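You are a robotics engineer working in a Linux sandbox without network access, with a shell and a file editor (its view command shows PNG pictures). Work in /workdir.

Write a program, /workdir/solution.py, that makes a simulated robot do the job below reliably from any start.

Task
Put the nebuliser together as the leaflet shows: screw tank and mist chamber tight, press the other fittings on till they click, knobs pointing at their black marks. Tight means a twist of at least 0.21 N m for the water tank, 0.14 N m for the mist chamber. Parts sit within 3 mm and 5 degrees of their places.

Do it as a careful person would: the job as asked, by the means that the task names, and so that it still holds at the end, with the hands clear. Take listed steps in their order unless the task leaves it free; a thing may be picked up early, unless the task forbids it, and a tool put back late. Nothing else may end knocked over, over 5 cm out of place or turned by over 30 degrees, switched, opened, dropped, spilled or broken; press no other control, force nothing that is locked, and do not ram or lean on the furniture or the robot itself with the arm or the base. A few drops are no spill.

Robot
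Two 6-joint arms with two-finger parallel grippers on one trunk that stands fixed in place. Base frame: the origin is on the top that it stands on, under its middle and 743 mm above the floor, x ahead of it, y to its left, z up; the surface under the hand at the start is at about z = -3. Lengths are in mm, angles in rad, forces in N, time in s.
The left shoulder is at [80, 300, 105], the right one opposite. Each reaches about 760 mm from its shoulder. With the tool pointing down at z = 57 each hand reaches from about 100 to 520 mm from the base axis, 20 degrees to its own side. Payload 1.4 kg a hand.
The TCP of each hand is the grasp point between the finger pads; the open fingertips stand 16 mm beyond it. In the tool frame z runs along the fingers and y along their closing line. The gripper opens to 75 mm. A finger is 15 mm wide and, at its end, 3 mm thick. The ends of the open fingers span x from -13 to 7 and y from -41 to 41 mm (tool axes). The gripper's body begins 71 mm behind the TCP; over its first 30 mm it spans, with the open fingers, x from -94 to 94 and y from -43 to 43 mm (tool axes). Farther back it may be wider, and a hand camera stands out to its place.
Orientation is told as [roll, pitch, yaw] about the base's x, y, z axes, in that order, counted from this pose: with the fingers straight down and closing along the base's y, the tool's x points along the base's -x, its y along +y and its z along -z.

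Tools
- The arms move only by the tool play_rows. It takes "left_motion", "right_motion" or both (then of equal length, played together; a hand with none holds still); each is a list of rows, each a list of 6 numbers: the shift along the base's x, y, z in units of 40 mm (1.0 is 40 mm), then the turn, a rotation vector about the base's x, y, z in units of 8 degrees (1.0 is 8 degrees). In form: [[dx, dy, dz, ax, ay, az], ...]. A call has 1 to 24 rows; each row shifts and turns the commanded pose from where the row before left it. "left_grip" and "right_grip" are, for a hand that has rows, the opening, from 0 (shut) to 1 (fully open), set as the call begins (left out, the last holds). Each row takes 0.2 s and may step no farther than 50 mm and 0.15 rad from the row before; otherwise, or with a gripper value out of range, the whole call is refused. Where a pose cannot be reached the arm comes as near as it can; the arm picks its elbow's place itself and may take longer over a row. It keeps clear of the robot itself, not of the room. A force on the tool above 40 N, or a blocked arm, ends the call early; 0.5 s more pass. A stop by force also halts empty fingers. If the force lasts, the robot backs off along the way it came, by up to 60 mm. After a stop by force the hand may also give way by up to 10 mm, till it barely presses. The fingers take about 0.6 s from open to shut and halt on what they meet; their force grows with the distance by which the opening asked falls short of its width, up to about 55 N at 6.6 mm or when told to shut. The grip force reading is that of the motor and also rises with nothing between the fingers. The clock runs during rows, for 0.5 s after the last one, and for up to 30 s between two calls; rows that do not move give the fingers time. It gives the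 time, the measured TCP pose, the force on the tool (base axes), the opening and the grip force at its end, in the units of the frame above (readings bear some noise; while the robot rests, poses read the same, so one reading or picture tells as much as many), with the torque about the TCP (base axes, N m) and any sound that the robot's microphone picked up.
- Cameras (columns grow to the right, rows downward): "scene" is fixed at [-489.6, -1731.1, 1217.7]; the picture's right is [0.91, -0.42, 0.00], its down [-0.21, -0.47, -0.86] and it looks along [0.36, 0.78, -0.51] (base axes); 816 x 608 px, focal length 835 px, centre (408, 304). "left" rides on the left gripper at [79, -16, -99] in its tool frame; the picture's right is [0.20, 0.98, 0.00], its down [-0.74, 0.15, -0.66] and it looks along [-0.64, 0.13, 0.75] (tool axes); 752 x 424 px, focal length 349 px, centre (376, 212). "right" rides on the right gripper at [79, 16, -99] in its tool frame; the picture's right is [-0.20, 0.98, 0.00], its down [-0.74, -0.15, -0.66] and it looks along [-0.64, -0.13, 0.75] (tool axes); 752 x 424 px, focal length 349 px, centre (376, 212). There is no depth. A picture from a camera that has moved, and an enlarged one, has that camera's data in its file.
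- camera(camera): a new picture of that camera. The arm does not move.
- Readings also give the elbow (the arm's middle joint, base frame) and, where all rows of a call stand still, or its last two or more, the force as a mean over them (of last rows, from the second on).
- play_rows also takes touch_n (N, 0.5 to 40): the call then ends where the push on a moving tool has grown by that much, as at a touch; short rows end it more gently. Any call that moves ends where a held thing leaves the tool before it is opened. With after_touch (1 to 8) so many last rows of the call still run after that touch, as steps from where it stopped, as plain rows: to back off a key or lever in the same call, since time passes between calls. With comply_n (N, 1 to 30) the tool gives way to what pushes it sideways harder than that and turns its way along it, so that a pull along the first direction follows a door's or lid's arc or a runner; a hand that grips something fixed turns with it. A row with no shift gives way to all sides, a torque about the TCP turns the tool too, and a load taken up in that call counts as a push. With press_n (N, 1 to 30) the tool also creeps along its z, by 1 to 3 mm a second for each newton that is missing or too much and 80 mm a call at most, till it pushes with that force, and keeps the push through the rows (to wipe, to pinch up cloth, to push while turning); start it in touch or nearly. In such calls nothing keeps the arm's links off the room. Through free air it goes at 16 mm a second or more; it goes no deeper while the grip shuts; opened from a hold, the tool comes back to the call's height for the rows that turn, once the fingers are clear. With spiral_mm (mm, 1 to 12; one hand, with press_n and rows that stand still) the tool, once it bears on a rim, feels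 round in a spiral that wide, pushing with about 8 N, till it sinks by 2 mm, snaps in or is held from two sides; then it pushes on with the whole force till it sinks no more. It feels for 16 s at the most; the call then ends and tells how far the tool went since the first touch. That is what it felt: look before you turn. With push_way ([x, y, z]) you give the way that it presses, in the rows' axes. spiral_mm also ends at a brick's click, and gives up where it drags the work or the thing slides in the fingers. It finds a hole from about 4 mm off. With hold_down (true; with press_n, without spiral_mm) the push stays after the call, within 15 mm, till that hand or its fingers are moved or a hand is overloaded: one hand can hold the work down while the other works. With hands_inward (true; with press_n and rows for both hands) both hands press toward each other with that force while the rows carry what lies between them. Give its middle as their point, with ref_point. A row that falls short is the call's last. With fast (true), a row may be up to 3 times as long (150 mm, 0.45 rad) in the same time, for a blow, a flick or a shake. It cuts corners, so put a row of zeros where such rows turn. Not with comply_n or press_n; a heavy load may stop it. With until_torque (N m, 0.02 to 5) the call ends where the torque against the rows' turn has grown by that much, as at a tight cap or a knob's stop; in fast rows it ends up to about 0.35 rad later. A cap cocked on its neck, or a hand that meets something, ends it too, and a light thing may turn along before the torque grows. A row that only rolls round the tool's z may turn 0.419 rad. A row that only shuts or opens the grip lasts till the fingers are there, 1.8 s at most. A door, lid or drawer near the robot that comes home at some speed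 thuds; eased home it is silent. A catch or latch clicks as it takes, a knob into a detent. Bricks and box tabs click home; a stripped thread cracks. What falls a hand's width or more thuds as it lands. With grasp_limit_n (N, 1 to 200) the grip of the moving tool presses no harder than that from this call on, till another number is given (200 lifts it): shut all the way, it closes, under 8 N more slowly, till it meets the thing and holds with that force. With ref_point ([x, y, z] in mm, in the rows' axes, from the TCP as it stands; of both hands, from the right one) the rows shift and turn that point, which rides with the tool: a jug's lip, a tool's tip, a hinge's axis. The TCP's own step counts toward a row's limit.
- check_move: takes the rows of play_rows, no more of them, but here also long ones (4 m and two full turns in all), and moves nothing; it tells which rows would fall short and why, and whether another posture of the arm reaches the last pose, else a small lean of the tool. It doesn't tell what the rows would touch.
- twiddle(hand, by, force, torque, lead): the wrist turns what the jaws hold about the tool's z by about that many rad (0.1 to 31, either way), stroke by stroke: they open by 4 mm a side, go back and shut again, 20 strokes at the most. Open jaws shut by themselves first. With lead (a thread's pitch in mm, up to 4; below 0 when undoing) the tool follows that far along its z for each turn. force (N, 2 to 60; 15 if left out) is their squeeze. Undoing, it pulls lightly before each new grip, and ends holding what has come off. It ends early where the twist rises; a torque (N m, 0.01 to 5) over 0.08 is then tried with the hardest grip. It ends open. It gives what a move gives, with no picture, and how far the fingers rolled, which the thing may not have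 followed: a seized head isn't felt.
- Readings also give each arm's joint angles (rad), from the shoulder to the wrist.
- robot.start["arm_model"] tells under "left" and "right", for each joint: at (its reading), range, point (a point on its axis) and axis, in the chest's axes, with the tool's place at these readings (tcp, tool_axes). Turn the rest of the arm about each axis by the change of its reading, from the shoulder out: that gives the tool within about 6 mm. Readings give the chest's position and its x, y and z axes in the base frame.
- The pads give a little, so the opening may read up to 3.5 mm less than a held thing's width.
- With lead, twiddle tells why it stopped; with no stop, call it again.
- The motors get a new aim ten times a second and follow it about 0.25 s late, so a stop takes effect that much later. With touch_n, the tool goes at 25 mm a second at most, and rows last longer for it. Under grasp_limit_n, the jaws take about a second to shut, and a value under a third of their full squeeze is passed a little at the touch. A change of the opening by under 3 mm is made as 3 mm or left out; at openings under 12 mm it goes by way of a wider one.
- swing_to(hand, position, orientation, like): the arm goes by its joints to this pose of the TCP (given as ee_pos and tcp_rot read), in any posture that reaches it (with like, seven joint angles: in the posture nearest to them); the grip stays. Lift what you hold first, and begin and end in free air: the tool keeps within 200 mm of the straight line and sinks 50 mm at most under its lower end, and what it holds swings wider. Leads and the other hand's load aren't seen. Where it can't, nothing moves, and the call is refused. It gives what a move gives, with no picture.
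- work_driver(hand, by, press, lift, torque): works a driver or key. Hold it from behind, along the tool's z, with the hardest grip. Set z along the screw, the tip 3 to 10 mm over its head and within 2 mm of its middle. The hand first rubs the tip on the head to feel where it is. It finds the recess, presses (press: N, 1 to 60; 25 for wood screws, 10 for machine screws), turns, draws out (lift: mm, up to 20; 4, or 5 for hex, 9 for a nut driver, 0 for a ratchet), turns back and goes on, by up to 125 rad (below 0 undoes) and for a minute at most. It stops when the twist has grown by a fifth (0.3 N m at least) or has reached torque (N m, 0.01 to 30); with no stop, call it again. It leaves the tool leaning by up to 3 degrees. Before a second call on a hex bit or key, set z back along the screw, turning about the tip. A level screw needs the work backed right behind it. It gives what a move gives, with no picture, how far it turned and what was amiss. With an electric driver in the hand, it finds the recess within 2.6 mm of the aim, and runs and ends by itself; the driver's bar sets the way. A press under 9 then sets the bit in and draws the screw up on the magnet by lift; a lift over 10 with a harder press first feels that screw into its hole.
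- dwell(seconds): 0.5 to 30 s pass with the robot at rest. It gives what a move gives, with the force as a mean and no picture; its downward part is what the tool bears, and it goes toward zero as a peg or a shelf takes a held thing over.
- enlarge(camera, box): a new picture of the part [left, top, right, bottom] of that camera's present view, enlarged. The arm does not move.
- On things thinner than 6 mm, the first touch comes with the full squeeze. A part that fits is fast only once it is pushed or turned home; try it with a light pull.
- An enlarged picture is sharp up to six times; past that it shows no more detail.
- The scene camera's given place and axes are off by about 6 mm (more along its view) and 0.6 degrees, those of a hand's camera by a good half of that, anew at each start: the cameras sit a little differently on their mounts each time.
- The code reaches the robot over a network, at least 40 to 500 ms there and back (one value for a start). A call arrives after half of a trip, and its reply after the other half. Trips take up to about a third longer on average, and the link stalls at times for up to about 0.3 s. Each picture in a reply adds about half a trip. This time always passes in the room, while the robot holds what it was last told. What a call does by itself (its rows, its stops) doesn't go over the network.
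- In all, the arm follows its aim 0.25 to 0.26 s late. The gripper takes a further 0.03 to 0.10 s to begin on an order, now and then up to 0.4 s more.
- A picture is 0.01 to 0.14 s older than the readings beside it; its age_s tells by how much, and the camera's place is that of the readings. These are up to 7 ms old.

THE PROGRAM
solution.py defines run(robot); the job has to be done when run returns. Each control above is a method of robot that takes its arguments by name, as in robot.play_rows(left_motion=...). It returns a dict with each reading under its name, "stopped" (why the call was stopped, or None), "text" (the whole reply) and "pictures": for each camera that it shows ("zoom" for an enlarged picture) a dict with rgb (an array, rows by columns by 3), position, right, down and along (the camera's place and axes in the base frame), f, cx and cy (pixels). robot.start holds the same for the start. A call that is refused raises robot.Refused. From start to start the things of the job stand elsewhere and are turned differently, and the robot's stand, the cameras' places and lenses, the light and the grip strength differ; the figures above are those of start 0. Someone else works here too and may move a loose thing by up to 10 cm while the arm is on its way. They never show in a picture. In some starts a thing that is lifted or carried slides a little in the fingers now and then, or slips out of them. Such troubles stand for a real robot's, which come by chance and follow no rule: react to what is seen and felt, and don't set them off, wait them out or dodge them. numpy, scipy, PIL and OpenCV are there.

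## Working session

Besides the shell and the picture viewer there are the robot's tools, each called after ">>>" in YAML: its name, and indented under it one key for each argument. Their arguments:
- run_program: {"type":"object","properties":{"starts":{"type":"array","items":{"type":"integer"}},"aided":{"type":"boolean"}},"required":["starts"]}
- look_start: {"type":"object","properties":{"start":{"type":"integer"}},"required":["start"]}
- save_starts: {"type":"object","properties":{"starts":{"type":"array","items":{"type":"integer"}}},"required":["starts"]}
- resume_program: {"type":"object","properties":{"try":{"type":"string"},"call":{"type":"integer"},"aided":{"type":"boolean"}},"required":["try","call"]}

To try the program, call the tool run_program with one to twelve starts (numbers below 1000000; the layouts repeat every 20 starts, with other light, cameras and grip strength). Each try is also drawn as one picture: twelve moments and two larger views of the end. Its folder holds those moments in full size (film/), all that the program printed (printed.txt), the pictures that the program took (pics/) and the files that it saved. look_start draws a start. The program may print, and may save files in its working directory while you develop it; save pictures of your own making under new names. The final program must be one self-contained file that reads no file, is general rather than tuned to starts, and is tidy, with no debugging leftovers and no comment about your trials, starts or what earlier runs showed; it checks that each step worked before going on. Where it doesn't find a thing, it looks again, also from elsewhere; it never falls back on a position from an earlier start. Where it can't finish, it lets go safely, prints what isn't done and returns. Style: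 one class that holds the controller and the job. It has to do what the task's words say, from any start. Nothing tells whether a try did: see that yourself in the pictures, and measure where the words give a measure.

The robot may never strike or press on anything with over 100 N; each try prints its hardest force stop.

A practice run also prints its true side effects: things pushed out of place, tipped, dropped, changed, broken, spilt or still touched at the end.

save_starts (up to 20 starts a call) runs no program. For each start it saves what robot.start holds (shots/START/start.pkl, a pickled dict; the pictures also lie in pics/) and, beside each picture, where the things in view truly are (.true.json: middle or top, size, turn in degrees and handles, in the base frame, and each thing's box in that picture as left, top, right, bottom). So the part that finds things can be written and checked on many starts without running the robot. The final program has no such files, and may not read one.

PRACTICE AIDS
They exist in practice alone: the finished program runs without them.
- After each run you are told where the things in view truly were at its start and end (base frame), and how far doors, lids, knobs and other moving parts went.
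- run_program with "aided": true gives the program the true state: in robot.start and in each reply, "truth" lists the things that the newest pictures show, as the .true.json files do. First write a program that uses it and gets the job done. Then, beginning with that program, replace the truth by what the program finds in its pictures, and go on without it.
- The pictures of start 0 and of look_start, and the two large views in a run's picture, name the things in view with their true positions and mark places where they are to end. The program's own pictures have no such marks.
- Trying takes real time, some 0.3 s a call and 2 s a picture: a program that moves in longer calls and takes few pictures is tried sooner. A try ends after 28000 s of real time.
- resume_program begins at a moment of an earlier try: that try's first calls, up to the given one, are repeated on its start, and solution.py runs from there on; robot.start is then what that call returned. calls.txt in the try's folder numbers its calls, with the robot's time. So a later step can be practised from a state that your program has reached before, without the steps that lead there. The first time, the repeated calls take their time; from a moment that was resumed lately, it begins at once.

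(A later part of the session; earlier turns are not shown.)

```bash
cd /workdir && wc src/*.py dev/*.py && cat src/e_parts.py src/g_motion.py
```

```text
   145    701   5548 src/a_geometry.py
    94    571   4619 src/b_shapes.py
   240   1614  12965 src/c_vision.py
   190   1280   9389 src/d_arm.py
    55    497   3244 src/e_parts.py
   211   1216  10887 src/f_belief.py
   148   1002   8845 src/g_motion.py
    47    241   2311 src/h_find.py
   272   1432  13614 src/i_job.py
  1402   8554  71422 dev/_all.py
    57    215   3714 dev/calib.py
    36    102   1893 dev/core.py
    20     63   1397 dev/exp.py
    14     44    802 dev/full.py
    87    357   5997 dev/harness.py
    13     24    712 dev/leaf.py
     5     19    347 dev/plays.py
     9     30    490 dev/rep.py
    91    297   5121 dev/rig.py
    24    147   1757 dev/see.py
    22     87   1447 dev/t_cover.py
     8     31    592 dev/t_fing.py
    14     76   1279 dev/t_id.py
    12     60    815 dev/t_ik.py
    46    149   3030 dev/t_kin.py
    30    116   2337 dev/t_kin2.py
    10     40    545 dev/t_lag.py
    20     54   1225 dev/t_lens.py
    35    134   2237 dev/t_parts.py
    24     91   1171 dev/t_plan.py
    12     33    593 dev/t_res.py
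    16     55    795 dev/t_side.py
    18     63   1093 dev/t_stiff.py
     8     42    448 dev/t_tmp.py
    32     96   1766 dev/t_unit.py
    17    100   1138 dev/truths.py
    30    100   1546 dev/util.py
     7     18    238 dev/whole.py
  3521  19751 187369 total
# ---------------------------------------------------------------- the job's parts

def part(seat, way, width, hold, bulk, fit="click", keyed=False, twist=0.0):
    """seat: its place on the unit; way: how far above that it first meets something; width and hold: the
    breadth and height at which the fingers take it; bulk: the room it takes; twist: the N m that count as
    tight. Lengths are for a unit 230 mm long; the true size is measured at the start."""
    return SimpleNamespace(seat=np.array(seat, float), way=way, width=width, hold=hold, bulk=bulk, fit=fit,
                           keyed=keyed, twist=twist, height=max(prism[6] for prism in bulk),
                           radius=max(np.hypot(*prism[:2]) + np.hypot(*prism[2:4]) + prism[4] for prism in bulk))


def post(radius, bottom, top, x=0, y=0):
    return x, y, 0, 0, radius, bottom, top


PARTS = {  # in the leaflet's order
    "water tank": part((-64, 0, 50), 12, 56, 15, [post(28, 0, 42)], "screw", twist=0.21),
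    "dose cup": part((-64, 0, 66), 26, 44.5, 29.5, [post(25.7, 0, 28), post(22.3, 0, 38)], "rest"),
    "mist baffle": part((-64, 0, 69), 35, 12, 39, [post(15, 0, 33), post(6, 0, 54)], "rest"),
    "mist chamber": part((-64, 0, 82), 41, 59.5, 7, [post(29.8, 0, 37), post(20, 0, 45), post(11, 0, 64)],
                         "screw", twist=0.14),
    "air filter": part((12, 30, 50), 14, 28, 15.5, [post(14, 0, 28)]),
    "battery pack": part((76, 30, 50), 18, 26, 26, [(0, 0, 22, 10, 3, 0, 50)], keyed=True),
    "filter cover": part((12, 30, 50), 28, 44, 10, [post(22, 0, 32)]),
    "timer knob": part((12, -34, 50.3), 11, 28, 3, [post(14, 0, 18)], keyed=True),
    "mist knob": part((76, -34, 50.3), 11, 28, 3, [post(14, 0, 18)], keyed=True),
    "pleated tube": part((-64, 0, 132), 14, 29.4, 13, [post(14.7, 0, 31), post(11, 0, 45)]),
    "mouthpiece": part((-64, 0, 164), 13, 29.4, 6, [post(14.7, 0, 32.5), (0, -20, 11, 14, 2, 15, 32)],
                       keyed=True),
}
UNIT_BULK = [(0, 0, 93, 46, 22, 0, 50), post(33, 0, 62, -64), post(18, 0, 64, 12, 30), (76, 30, 28, 16, 1, 0, 68),
             post(4, 0, 62, 12, -34), post(4, 0, 62, 76, -34)]
TRUNK = [post(45, 0, 600)]
TRAY_FLOOR, TRAY_RIM = 3.9, 17
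TIP = 17.4  # from the TCP down to the tips of leaning fingers
YAWS, TILTS = np.radians(np.arange(0, 360, 7.5)), np.radians(np.arange(5, 51, 5))
GRASP_AXES = np.array([[pose(axes=tool_axes(yaw, tilt)) for tilt in TILTS] for yaw in YAWS])
LOOSE_HEIGHT = 72  # nothing that lies about is taller
LOOKOUTS = [(300, 50, 0), (330, 300, 0), (300, 250, -1.2), (300, 450, 0), (220, 180, -0.6), (420, 200, 0.5),
            (260, 450, 0.8), (200, 0, 0), (190, 330, -1.4)]  # where the left hand looks (x, y) and how it is turned
FINGERS = ("finger+", "finger-")
GAZE = np.array([0, -0.2, 0.98])  # the direction in which a hand's camera sees past the fingers

# Doubts about a pose: shifts along x, y and z, then turns about them (for the unit: x, y and its turn).
STANDING = [5, 5, 0.7, 0.004, 0.004, 0.1]
GRASPED = [1.5, 1.5, 1, 0.04, 0.04, 0.04]
SLID = [3, 3, 4, 0.1, 0.1, 0.1]
FITTED = [0.4, 0.4, 1.5, 0.01, 0.01, 0.05]
UNIT_TOUCHED, UNIT_PUSHED = [0.7, 0.7, 0.008], [6, 6, 0.06]


class Setback(Exception):
    """A step didn't work."""


    # ------------------------------------------------------------ moving

    def take_over(self, hand):
        """Commands the pose that the arm has, so that later rows count from a known one."""
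        self.command[hand] = self.motors[hand]
        tool = forward(self.arms[hand], self.command[hand])
        angles = Rotation.from_matrix(tool[:3, :3] @ FINGERS_DOWN).as_euler("xyz")
        self.reading = self.call("swing_to", hand=hand, position=tool[:3, 3].tolist(), orientation=angles.tolist(),
                                 like=self.reading[hand + "_joint angles"])
        self.motors[hand] = self.read_motors(hand)

    def play(self, hand, commands, opening=None, **options):
        """Commands the postures, one a row. False if the robot stopped on the way."""
        arm = self.arms[hand]
        if np.isnan(commands).any():
            raise Setback("a place is out of reach")
        if opening is not None:
            options[hand + "_grip"] = float(np.clip(opening / FULL_OPENING, 0, 1))
        commands = in_short_steps(arm, np.vstack([self.command[hand], commands]))
        for first in range(0, len(commands) - 1, 24):
            some = commands[first:first + 25]
            shifts, turns = steps_between(forward(arm, some))
            options[hand + "_motion"] = np.c_[shifts / 40, np.degrees(turns) / 8].tolist()
            self.reading = self.call("play_rows", **options)
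            self.command[hand], self.motors[hand] = some[-1], self.read_motors(hand)
            if self.reading["stopped"] or "out of reach" in self.reading["text"]:
                self.command[hand] = self.motors[hand]
                return False
        return True

    def drive(self, hand, path, pace=30, opening=None, press=None, **options):
        """Leads the arm through the postures, commanding ahead of them by what its friction holds back.

        In touch with something, `press` is the force with which the tool bears down meanwhile."""
        arm, band = self.arms[hand], self.band[hand]
        if np.isnan(path).any():
            raise Setback("a place is out of reach")
        path = paced(arm, np.vstack([self.joints(hand), path]), pace)
        wake = path.copy()
        for row in range(1, len(path)):
            wake[row] = np.clip(wake[row - 1], path[row] - 0.006, path[row] + 0.006)
        heading = np.sign(path - wake) * np.clip(abs(path - wake) / 0.0012 - 0.5, 0, 1)
        commands = path + band.mean(0) + heading * (np.ptp(band, axis=0) / 2 + BACKLASH)
        commands += strain(arm, path, -(press or 0) * UP) - (1 - abs(heading)) * self.slack[hand]
        done = self.play(hand, np.vstack([commands[1:], commands[-1]]), opening, **options)
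        after, far = self.motors[hand], np.ptp(path, axis=0) > 0.015
        self.slack[hand] = np.clip(np.where(far, wake[-1] - path[-1], path[0] - after), -BACKLASH, BACKLASH)
        if done and press is None and pace < 20:
            telling = (path[-1] - wake[-1]) * [[-1], [1]] > STICKING / 3
            band += 0.6 * telling * np.clip(self.command[hand] - after - band, -STICKING / 2, STICKING / 2)
        self.shake(hand, np.ptp(path, axis=0).max())
        return done

    def move(self, hand, path, pace=30, **options):
        if not self.drive(hand, path, pace, **options):
            raise Setback(f"the {hand} arm was stopped ({self.reading['stopped'] or 'out of reach'})")

    def shake(self, hand, angle):
        """What was known of the joints' play fades as they move."""
        slot, kept = self.slots[hand, "play"], 0.9 * np.exp(-angle / 0.4)
        self.state[slot] *= kept
        self.covariance[slot] *= kept
        self.covariance[:, slot] *= kept
        self.doubt((hand, "play"), PLAY * np.sqrt(1 - kept ** 2))

    def slide(self, hand, tool, pace=12, **options):
        """Moves the tool straight to a pose."""
        self.move(hand, self.posture(hand, blend(self.tool(hand), tool, 8)), pace, **options)

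    def settle(self, hand, tool, within=0.5):
        """Brings the tool close to a pose. A short run-up, always from the same side, gets past the friction."""
        goal, above = self.posture(hand, np.array([tool, raised(tool, 4)]))
        run_up = np.where(above - goal < -0.001, -1, 1) * np.maximum(abs(above - goal), 0.8 * STICKING + BACKLASH)
        for _ in range(4):
            if separation(self.tool(hand), tool) < within:
                break
            self.move(hand, [goal + run_up], 3)
            self.move(hand, [goal], 3)

    def grip(self, hand, opening):
        self.play(hand, np.tile(self.command[hand], (4, 1)), opening, grasp_limit_n=200 if opening else SQUEEZE)

    def distances(self, points, without=()):
        """How far points are from the robot's trunk and the things that stand on the table."""
        nearest = np.minimum(bulk_distance(points, TRUNK), 60)
        for name, (carrier, _) in self.anchors.items():
            if name not in without and carrier not in HANDS:
                local = apply(inverse(self.frame(name)), points) / self.size
                near = norm(local, axis=-1) < (200 if name == "unit" else 110)
                bulk = UNIT_BULK if name == "unit" else PARTS[name].bulk
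                nearest[near] = np.minimum(nearest[near], self.size * bulk_distance(local[near], bulk))
        return nearest

    def headroom(self, hand, tools, opening):
        """How far the hand and what it holds are, at each tool pose, from all that may stand about."""
        balls = hand_balls(self.arms[hand], opening)
        for name in self.carried_by(hand):
            points = apply(inverse(self.tool(hand)) @ self.frame(name), SHAPES[name].points[::7] * self.size)
            balls = np.vstack([balls, np.c_[points, np.ones(len(points))]])
        points = placed(tools, balls[:, :3])
        return (np.minimum(self.distances(points), points[..., 2] - self.table - LOOSE_HEIGHT) - balls[:, 3]).min(1)

    def travel(self, hand, tool, opening=None):
        """Takes the hand to a pose by a way that leads over everything, the arm drawn in while it swings."""
        arm, other, start = self.arms[hand], other_hand(hand), self.tool(hand)
        if norm(blend(start, tool, 6)[:, :2, 3] - self.tool(other)[:2, 3], axis=1).min() < 330:
            self.park(other)
        best = (-np.inf, None)
        for lift in (0, 25, 50, 80, 120, 170):
            level = max(start[2, 3], tool[2, 3]) + lift - 25
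            up, down = (self.posture(hand, blend(end, raised(end, max(level - end[2, 3], 0) * bool(lift)), 2))
                        for end in (start, tool))
            middle = self.tool(hand, (up[-1] + down[-1]) / 2)
            reach = (middle[:3, 3] - arm.points[0]) * [1, 1, 0]
            if abs(up[-1, 0] - down[-1, 0]) > 0.3:
                middle[:3, 3] += reach * (np.clip(norm(reach), 230, 340) / norm(reach) - 1)
            stops = np.array([self.joints(hand), *up, self.posture(hand, middle), *down[::-1], self.posture(hand, tool)])
            stops = np.clip(stops[~np.isnan(stops).any(1)], *(arm.limits.T + [[0.03], [-0.03]]))
            path = paced(arm, stops, 25)
            tools = self.tool(hand, path)
            room = self.headroom(hand, tools, max(self.opening(hand), opening or 0))
            gone, left = (norm(tools[:, :2, 3] - end[:2, 3], axis=1) for end in (start, tool))
            lack = (room - np.minimum(18, np.minimum(room[0] + gone / 2, room[-1] + left / 2) - 3)).min()
            lack = min(lack, 200 * leeway(arm, path[1:]).min())
            if lack > best[0]:
                best = (lack, stops[1:])
            if lack >= 0:
                break
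        self.move(hand, best[1], opening=opening)

    def park(self, hand):
        base = self.arms[hand].points[0]
        tool = pose([*base[:2], self.table + 200], rot_z(np.sign(base[1]) * 0.9)) @ pose([240, 0, 0], tool_axes(0, 0.4))
        if separation(self.tool(hand), tool) > 25:
            self.travel(hand, tool)

    def outlook(self, hand, target, distance, yaw=0.0, tilt=0.2):
        """A pose within reach from which the hand's camera sees the target clear of the fingers."""
        arm = self.arms[hand]
        bearing = np.arctan2(*(target - arm.points[0])[1::-1])
        choices = np.array(list(product(distance * np.linspace(0.7, 1.7, 11), np.arange(-0.2, 1, 0.1), np.arange(-6, 7) / 4)))
        tools = np.array([pose(target, tool_axes(bearing + turn, lean)) @ pose(-apply(arm.mount, far * GAZE))
                          for far, lean, turn in choices])
        cost = norm((choices - [distance, tilt, yaw]) / [distance, 1, 3], axis=1)
        cost += 10 * (self.headroom(hand, tools, FULL_OPENING) < 20) + 100 * (leeway(arm, self.posture(hand, tools)) < 0.06)
        cost += 5 * (np.minimum(tools[:, 0, 3], (tools @ arm.mount)[:, 0, 3]) < arm.points[1, 0] + 30)
        return tools[cost.argmin()]
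```

```bash
cd /workdir && cat src/i_job.py
```

```text
    # ------------------------------------------------------------ choosing grasps

    def grasps(self, name):
        """Tool poses in the part's frame, by yaw and tilt, and its width at each yaw (0 where it can't be held)."""
        part = PARTS[name]
        widths = np.full(len(YAWS), part.width * self.size)
        if name == "battery pack":
            widths = self.size * np.select([abs(np.sin(YAWS)) < 0.01, abs(np.cos(YAWS)) < 0.01], [26, 50])
        if name == "mouthpiece":
            widths *= abs(np.cos(YAWS)) < 0.15
        return raised(GRASP_AXES, part.hold * self.size + TIP), widths

    def withdrawn(self, name, tools):
        """Grasping poses drawn back till the fingertips are above the part."""
        depth = (PARTS[name].height - PARTS[name].hold) * self.size + 8
        result = tools.copy()
        result[..., :3, 3] += depth * tools[..., :3, 2] / tools[..., 2:3, 2]
        return result

    def room(self, hand, name, tools, opening):
        """How far the hand at work on a part is, at each tool pose, from everything else."""
        balls = hand_balls(self.arms[hand], min(opening, FULL_OPENING))
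        points = placed(tools, balls[:, :3])
        over_rim = np.where(balls[:, 2] < -30, points[..., 2] - self.table - TRAY_RIM, np.inf)
        return (np.minimum(self.distances(points, [name]), over_rim) - balls[:, 3] + 8 * (balls[:, 2] > 5)).min(-1)

    def awkwardness(self, name, frame, gap, lift):
        """For each hand and grasp on the part at this pose: how cramped the arm and the opened fingers are."""
        grasps, widths = self.grasps(name)
        tools = frame @ grasps
        stages, costs = np.array([tools, self.withdrawn(name, tools), raised(tools, lift)]), []
        for hand in HANDS:
            joints = self.posture(hand, stages)
            spare, room = leeway(self.arms[hand], joints).min(0), np.zeros(tools.shape[:2])
            for width in np.unique(widths[widths > 0]):
                some = (spare > 0.04) & (widths == width)[:, None]
                room[some] = self.room(hand, name, stages[:, some], width + gap).min(0)
            cost = (4 / np.maximum(room, 0.1)) ** 2 + (0.08 / np.maximum(spare, 0.01)) ** 2
            cost += ((TILTS - 0.3) / 0.5) ** 2 + (joints[0, ..., 5] / 2) ** 2
            costs.append(np.where((room > 1) & (spare > 0.04), cost, np.inf))
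        return np.array(costs)

    def leg(self, name, take, put, goal):
        """The easiest way to carry a part to a pose, given the awkwardness at both ends."""
        grasps, widths = self.grasps(name)
        same_grasp = np.where(np.eye(len(YAWS)) + (not PARTS[name].keyed), 0, np.inf)[..., None]
        total = take[:, :, None] + put[:, None] + same_grasp
        hand, first, second, tilt = np.unravel_index(total.argmin(), total.shape)
        return SimpleNamespace(cost=total.min(), hand=HANDS[hand], grasp=grasps[first, tilt], width=widths[first],
                               goal=goal, spin=pose(axes=rot_z(YAWS[second] - YAWS[first])))

    def free_places(self, name):
        """Poses at which the part can be put down."""
        return [pose(spot, rot_z(yaw)) for spot in self.spots for yaw in YAWS[::4]
                if self.distances(spot[None] + 10 * UP, [name])[0] > PARTS[name].radius * self.size + 3]

    def plan(self, name):
        """The next leg of a part's way: to its seat (no goal), or to where it can be taken anew."""
        take = self.awkwardness(name, self.frame(name), 20, 50)
        put = self.awkwardness(name, self.seat(name), 10, PARTS[name].way * self.size + 15)
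        legs = [self.leg(name, take, put, None)]
        if legs[0].cost > 4:
            for place in self.free_places(name):
                there = self.awkwardness(name, place, 20, 50)
                legs.append(self.leg(name, take, there, place))
                legs[-1].cost += 3 + 1.5 * self.leg(name, there, put, None).cost
        best = min(legs, key=lambda leg: leg.cost)
        if best.cost == np.inf:
            raise Setback(f"no hand can bring the {name} to its place")
        return best

    # ------------------------------------------------------------ carrying

    def tool_for(self, hand, name, frame):
        """The tool's pose that brings the held part to that pose."""
        return frame @ inverse(self.frame(name)) @ self.tool(hand)

    def off_seat(self, name):
        return inverse(self.seat(name)) @ self.frame(name)

    def engaged(self, name):
        """Whether the part has entered its seat."""
        x, y, z = self.off_seat(name)[:3, 3]
        return np.hypot(x, y) < 8 and z < PARTS[name].way * self.size - 3.5

    def grasp(self, name, leg):
        hand = leg.hand
        self.travel(hand, self.withdrawn(name, self.frame(name) @ leg.grasp), leg.width + 20)
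        if not self.fit(self.close_up(hand, name, 15), [name], STANDING):
            raise Setback(f"the {name} isn't where it was")
        tool = self.frame(name) @ leg.grasp
        self.settle(hand, self.withdrawn(name, tool), 4)
        self.slide(hand, tool)
        self.settle(hand, tool, 1.2)
        self.grip(hand, 0)
        if abs(self.opening(hand) + 1 - leg.width) > 4:
            self.let_go(hand, name, leg.width + 20)
            raise Setback(f"the fingers missed the {name}")
        self.believe(name, hand, self.frame(name), GRASPED)

    def look_at_load(self, hand, name, view):
        if not self.fit(view, [name], SLID):
            raise Setback(f"the {name} doesn't sit in the fingers as it did")

    def let_go(self, hand, name, opening):
        self.drive(hand, [self.joints(hand)], press=0)
        self.grip(hand, opening)
        self.slide(hand, self.withdrawn(name, self.tool(hand)))

    def put_down(self, hand, name, place):
        self.travel(hand, self.tool_for(hand, name, raised(place, 25)))
        self.fit(self.close_up(hand, name, 15), [name], SLID)
        self.slide(hand, self.tool_for(hand, name, raised(place, -1)), 6, press=3)
        self.believe(name, "table", place, STANDING)
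        self.let_go(hand, name, self.opening(hand) + 20)

    def line_up(self, hand, name, spin):
        """Brings the held part just over its seat, by sight of both."""
        way = PARTS[name].way * self.size
        self.travel(hand, self.tool_for(hand, name, raised(self.seat(name) @ spin, way + 15)))
        for turn in range(5):
            view = self.close_up(hand, name, 30) if turn else self.picture(hand)
            self.look_at_load(hand, name, view)
            if not self.fit(view, self.assembly(), None if turn else UNIT_PUSHED):
                raise Setback("the unit isn't where it was")
            goal = raised(self.seat(name) @ spin, way + 4)
            if turn and separation(self.frame(name), raised(goal, self.frame(name)[2, 3] - goal[2, 3])) < 0.5 + 0.2 * turn:
                return
            self.settle(hand, self.tool_for(hand, name, goal))

    # ------------------------------------------------------------ fastening

    def bear_down(self, hand, line, force):
        """Pushes straight down with the tool near the upright through `line`, jiggling so that nothing binds."""
        arm, place = self.arms[hand], self.tool(hand)[:3, 3]
        joints = self.posture(hand, pose(place + (line[:3, 3] - place) * [0.4, 0.4, 0], line[:3, :3])) - self.slack[hand]
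        sideways = 3 * np.array([(0, 0), (1, 0), (0, 1), (-1, 0), (0, -1), (0.5, 0), (0, 0), (0, 0)])
        return self.play(hand, joints + strain(arm, joints, np.c_[sideways, np.full(len(sideways), -force)]))

    def insert(self, hand, name, spin):
        """Lowers the part into its seat. Gives the tool's pose on the line along which it goes in."""
        line = self.tool_for(hand, name, raised(self.seat(name) @ spin, 6))
        self.slide(hand, line, 4, press=2)
        for force in (6, 10):
            self.bear_down(hand, line, force)
            self.note('in', hand, name, force)
            if self.engaged(name):
                return line
        self.drive(hand, [self.joints(hand)], press=0)
        self.play(hand, np.tile(self.command[hand], (4, 1)), press_n=9, spiral_mm=5, push_way=[0, 0, -1])
        self.command[hand] = self.motors[hand]
        self.note('spiral', hand, name, 9)
        if not self.engaged(name):
            raise Setback(f"the {name} doesn't go in")
        return pose(self.tool(hand)[:3, 3], line[:3, :3])

    def press_home(self, hand, name, line):
        """Presses harder and harder. True if the part clicked."""
        for force in (14, 19, 24, 28, 32) if PARTS[name].fit == "click" else (14, 20):
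            if "snap" in self.heard or "click" in self.heard or not self.bear_down(hand, line, force):
                break
            self.note('press', hand, name, force)
        return "snap" in self.heard or "click" in self.heard

    def screw(self, hand, name):
        """Turns the held part clockwise about its own axis, stroke by stroke. True once it is tight."""
        arm, opening = self.arms[hand], self.opening(hand) + 13
        axis, first = pose(self.seat(name)[:3, 3] * [1, 1, 0]), self.tool(hand)

        def arc(angles):
            level = raised(first, self.tool(hand)[2, 3] - first[2, 3])
            return np.array([axis @ pose(axes=rot_z(angle)) @ inverse(axis) @ level for angle in angles])

        def angle_now():
            return turn_of(self.tool(hand)[:3, :3] @ first[:3, :3].T)[2]

        def sweep(angle, **options):
            return self.drive(hand, self.posture(hand, arc(np.linspace(angle_now(), angle, 24)[1:])), **options)

        angles = np.linspace(-2.5, 2.5, 51)
        cramped = self.room(hand, name, arc(angles), opening) < 4
        blocked = angles[cramped | (leeway(arm, self.posture(hand, arc(angles))) < 0.08)]
        low, high = blocked[blocked < -0.15].max(initial=-2.5) + 0.1, blocked[blocked > 0.15].min(initial=2.5) - 0.1
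        turned_by, snug = 0.0, False
        while turned_by < 18:
            before = angle_now()
            if before < low + 0.1:
                self.drive(hand, [self.joints(hand)], press=0)
                self.grip(hand, opening)
                sweep(min(high, low + 1.0) if snug else high)
                self.settle(hand, arc([angle_now()])[0], 1.2)
                self.grip(hand, 0)
                before = angle_now()
            if snug:
                sweep(before - 0.09, press=5)
            else:
                sweep(low, pace=15, press=6, until_torque=0.3)
            turned_by += max(before - angle_now(), 0.1)
            twist = self.reading[hand + "_torque"][2]
            self.note('turn', hand, name, np.degrees(turned_by))
            if snug and twist > PARTS[name].twist + 0.35:
                return True
            snug = twist > 0.25
        return False

    def attempt(self, name):
        """Takes the part one leg on its way. True if it is then fitted."""
        part = PARTS[name]
        self.locate(name)
        leg, entered = self.plan(name), self.engaged(name)
        hand, self.heard = leg.hand, ""
        self.grasp(name, leg)
        if entered:
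            leg.spin = pose(axes=rot_z(0 if part.keyed else turn_of(self.off_seat(name)[:3, :3])[2]))
        else:
            self.slide(hand, raised(self.tool(hand), 40))
            self.look_at_load(hand, name, self.close_up(hand, name, 15))
            if leg.goal is not None:
                self.put_down(hand, name, leg.goal @ leg.spin)
                return False
            self.line_up(hand, name, leg.spin)
        line = self.insert(hand, name, leg.spin)
        fast = self.screw(hand, name) if part.fit == "screw" else self.press_home(hand, name, line) or part.fit == "rest"
        self.believe(name, "unit", self.seat(name), FITTED)
        self.doubt("unit", UNIT_TOUCHED)
        self.let_go(hand, name, leg.width + 10)
        view = self.close_up(hand, name, 30)
        self.fit(view, [other for other in self.assembly() if other != name], UNIT_PUSHED)
        seen = self.fit(view, [name], SLID)
        return fast and seen and norm(self.off_seat(name)[:3, 3]) < 3

    def free_hands(self):
        """Puts down what is still held and lifts both hands clear."""
        for hand in HANDS:
            self.drive(hand, [self.joints(hand)], press=0)
            for name in self.carried_by(hand):
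                if self.opening(hand) < 2.5:
                    del self.anchors[name]
                    continue
                places = self.free_places(name)
                tools = self.tool_for(hand, name, np.array(places))
                spare = np.minimum(leeway(self.arms[hand], self.posture(hand, np.array([tools, raised(tools, 30)]))).min(0),
                                   self.room(hand, name, tools, self.opening(hand) + 20) / 50)
                self.put_down(hand, name, places[spare.argmax()])

    def fit_part(self, name):
        for _ in range(7):
            try:
                if self.attempt(name):
                    return
            except Setback as setback:
                print(f"{name}: {setback}; trying again")
                self.free_hands()
                self.locate("unit")
        raise Setback(f"the {name} can't be fitted")

    def assemble(self):
        to_do = list(PARTS)
        try:
            self.survey()
            while to_do:
                self.fit_part(to_do[0])
                to_do.pop(0)
        except Setback as setback:
            print(f"Stopped: {setback}. Not fitted: {', '.join(to_do)}.")
        self.free_hands()
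        for hand in HANDS:
            self.park(hand)


def run(robot):
    Assembler(robot).assemble()
```

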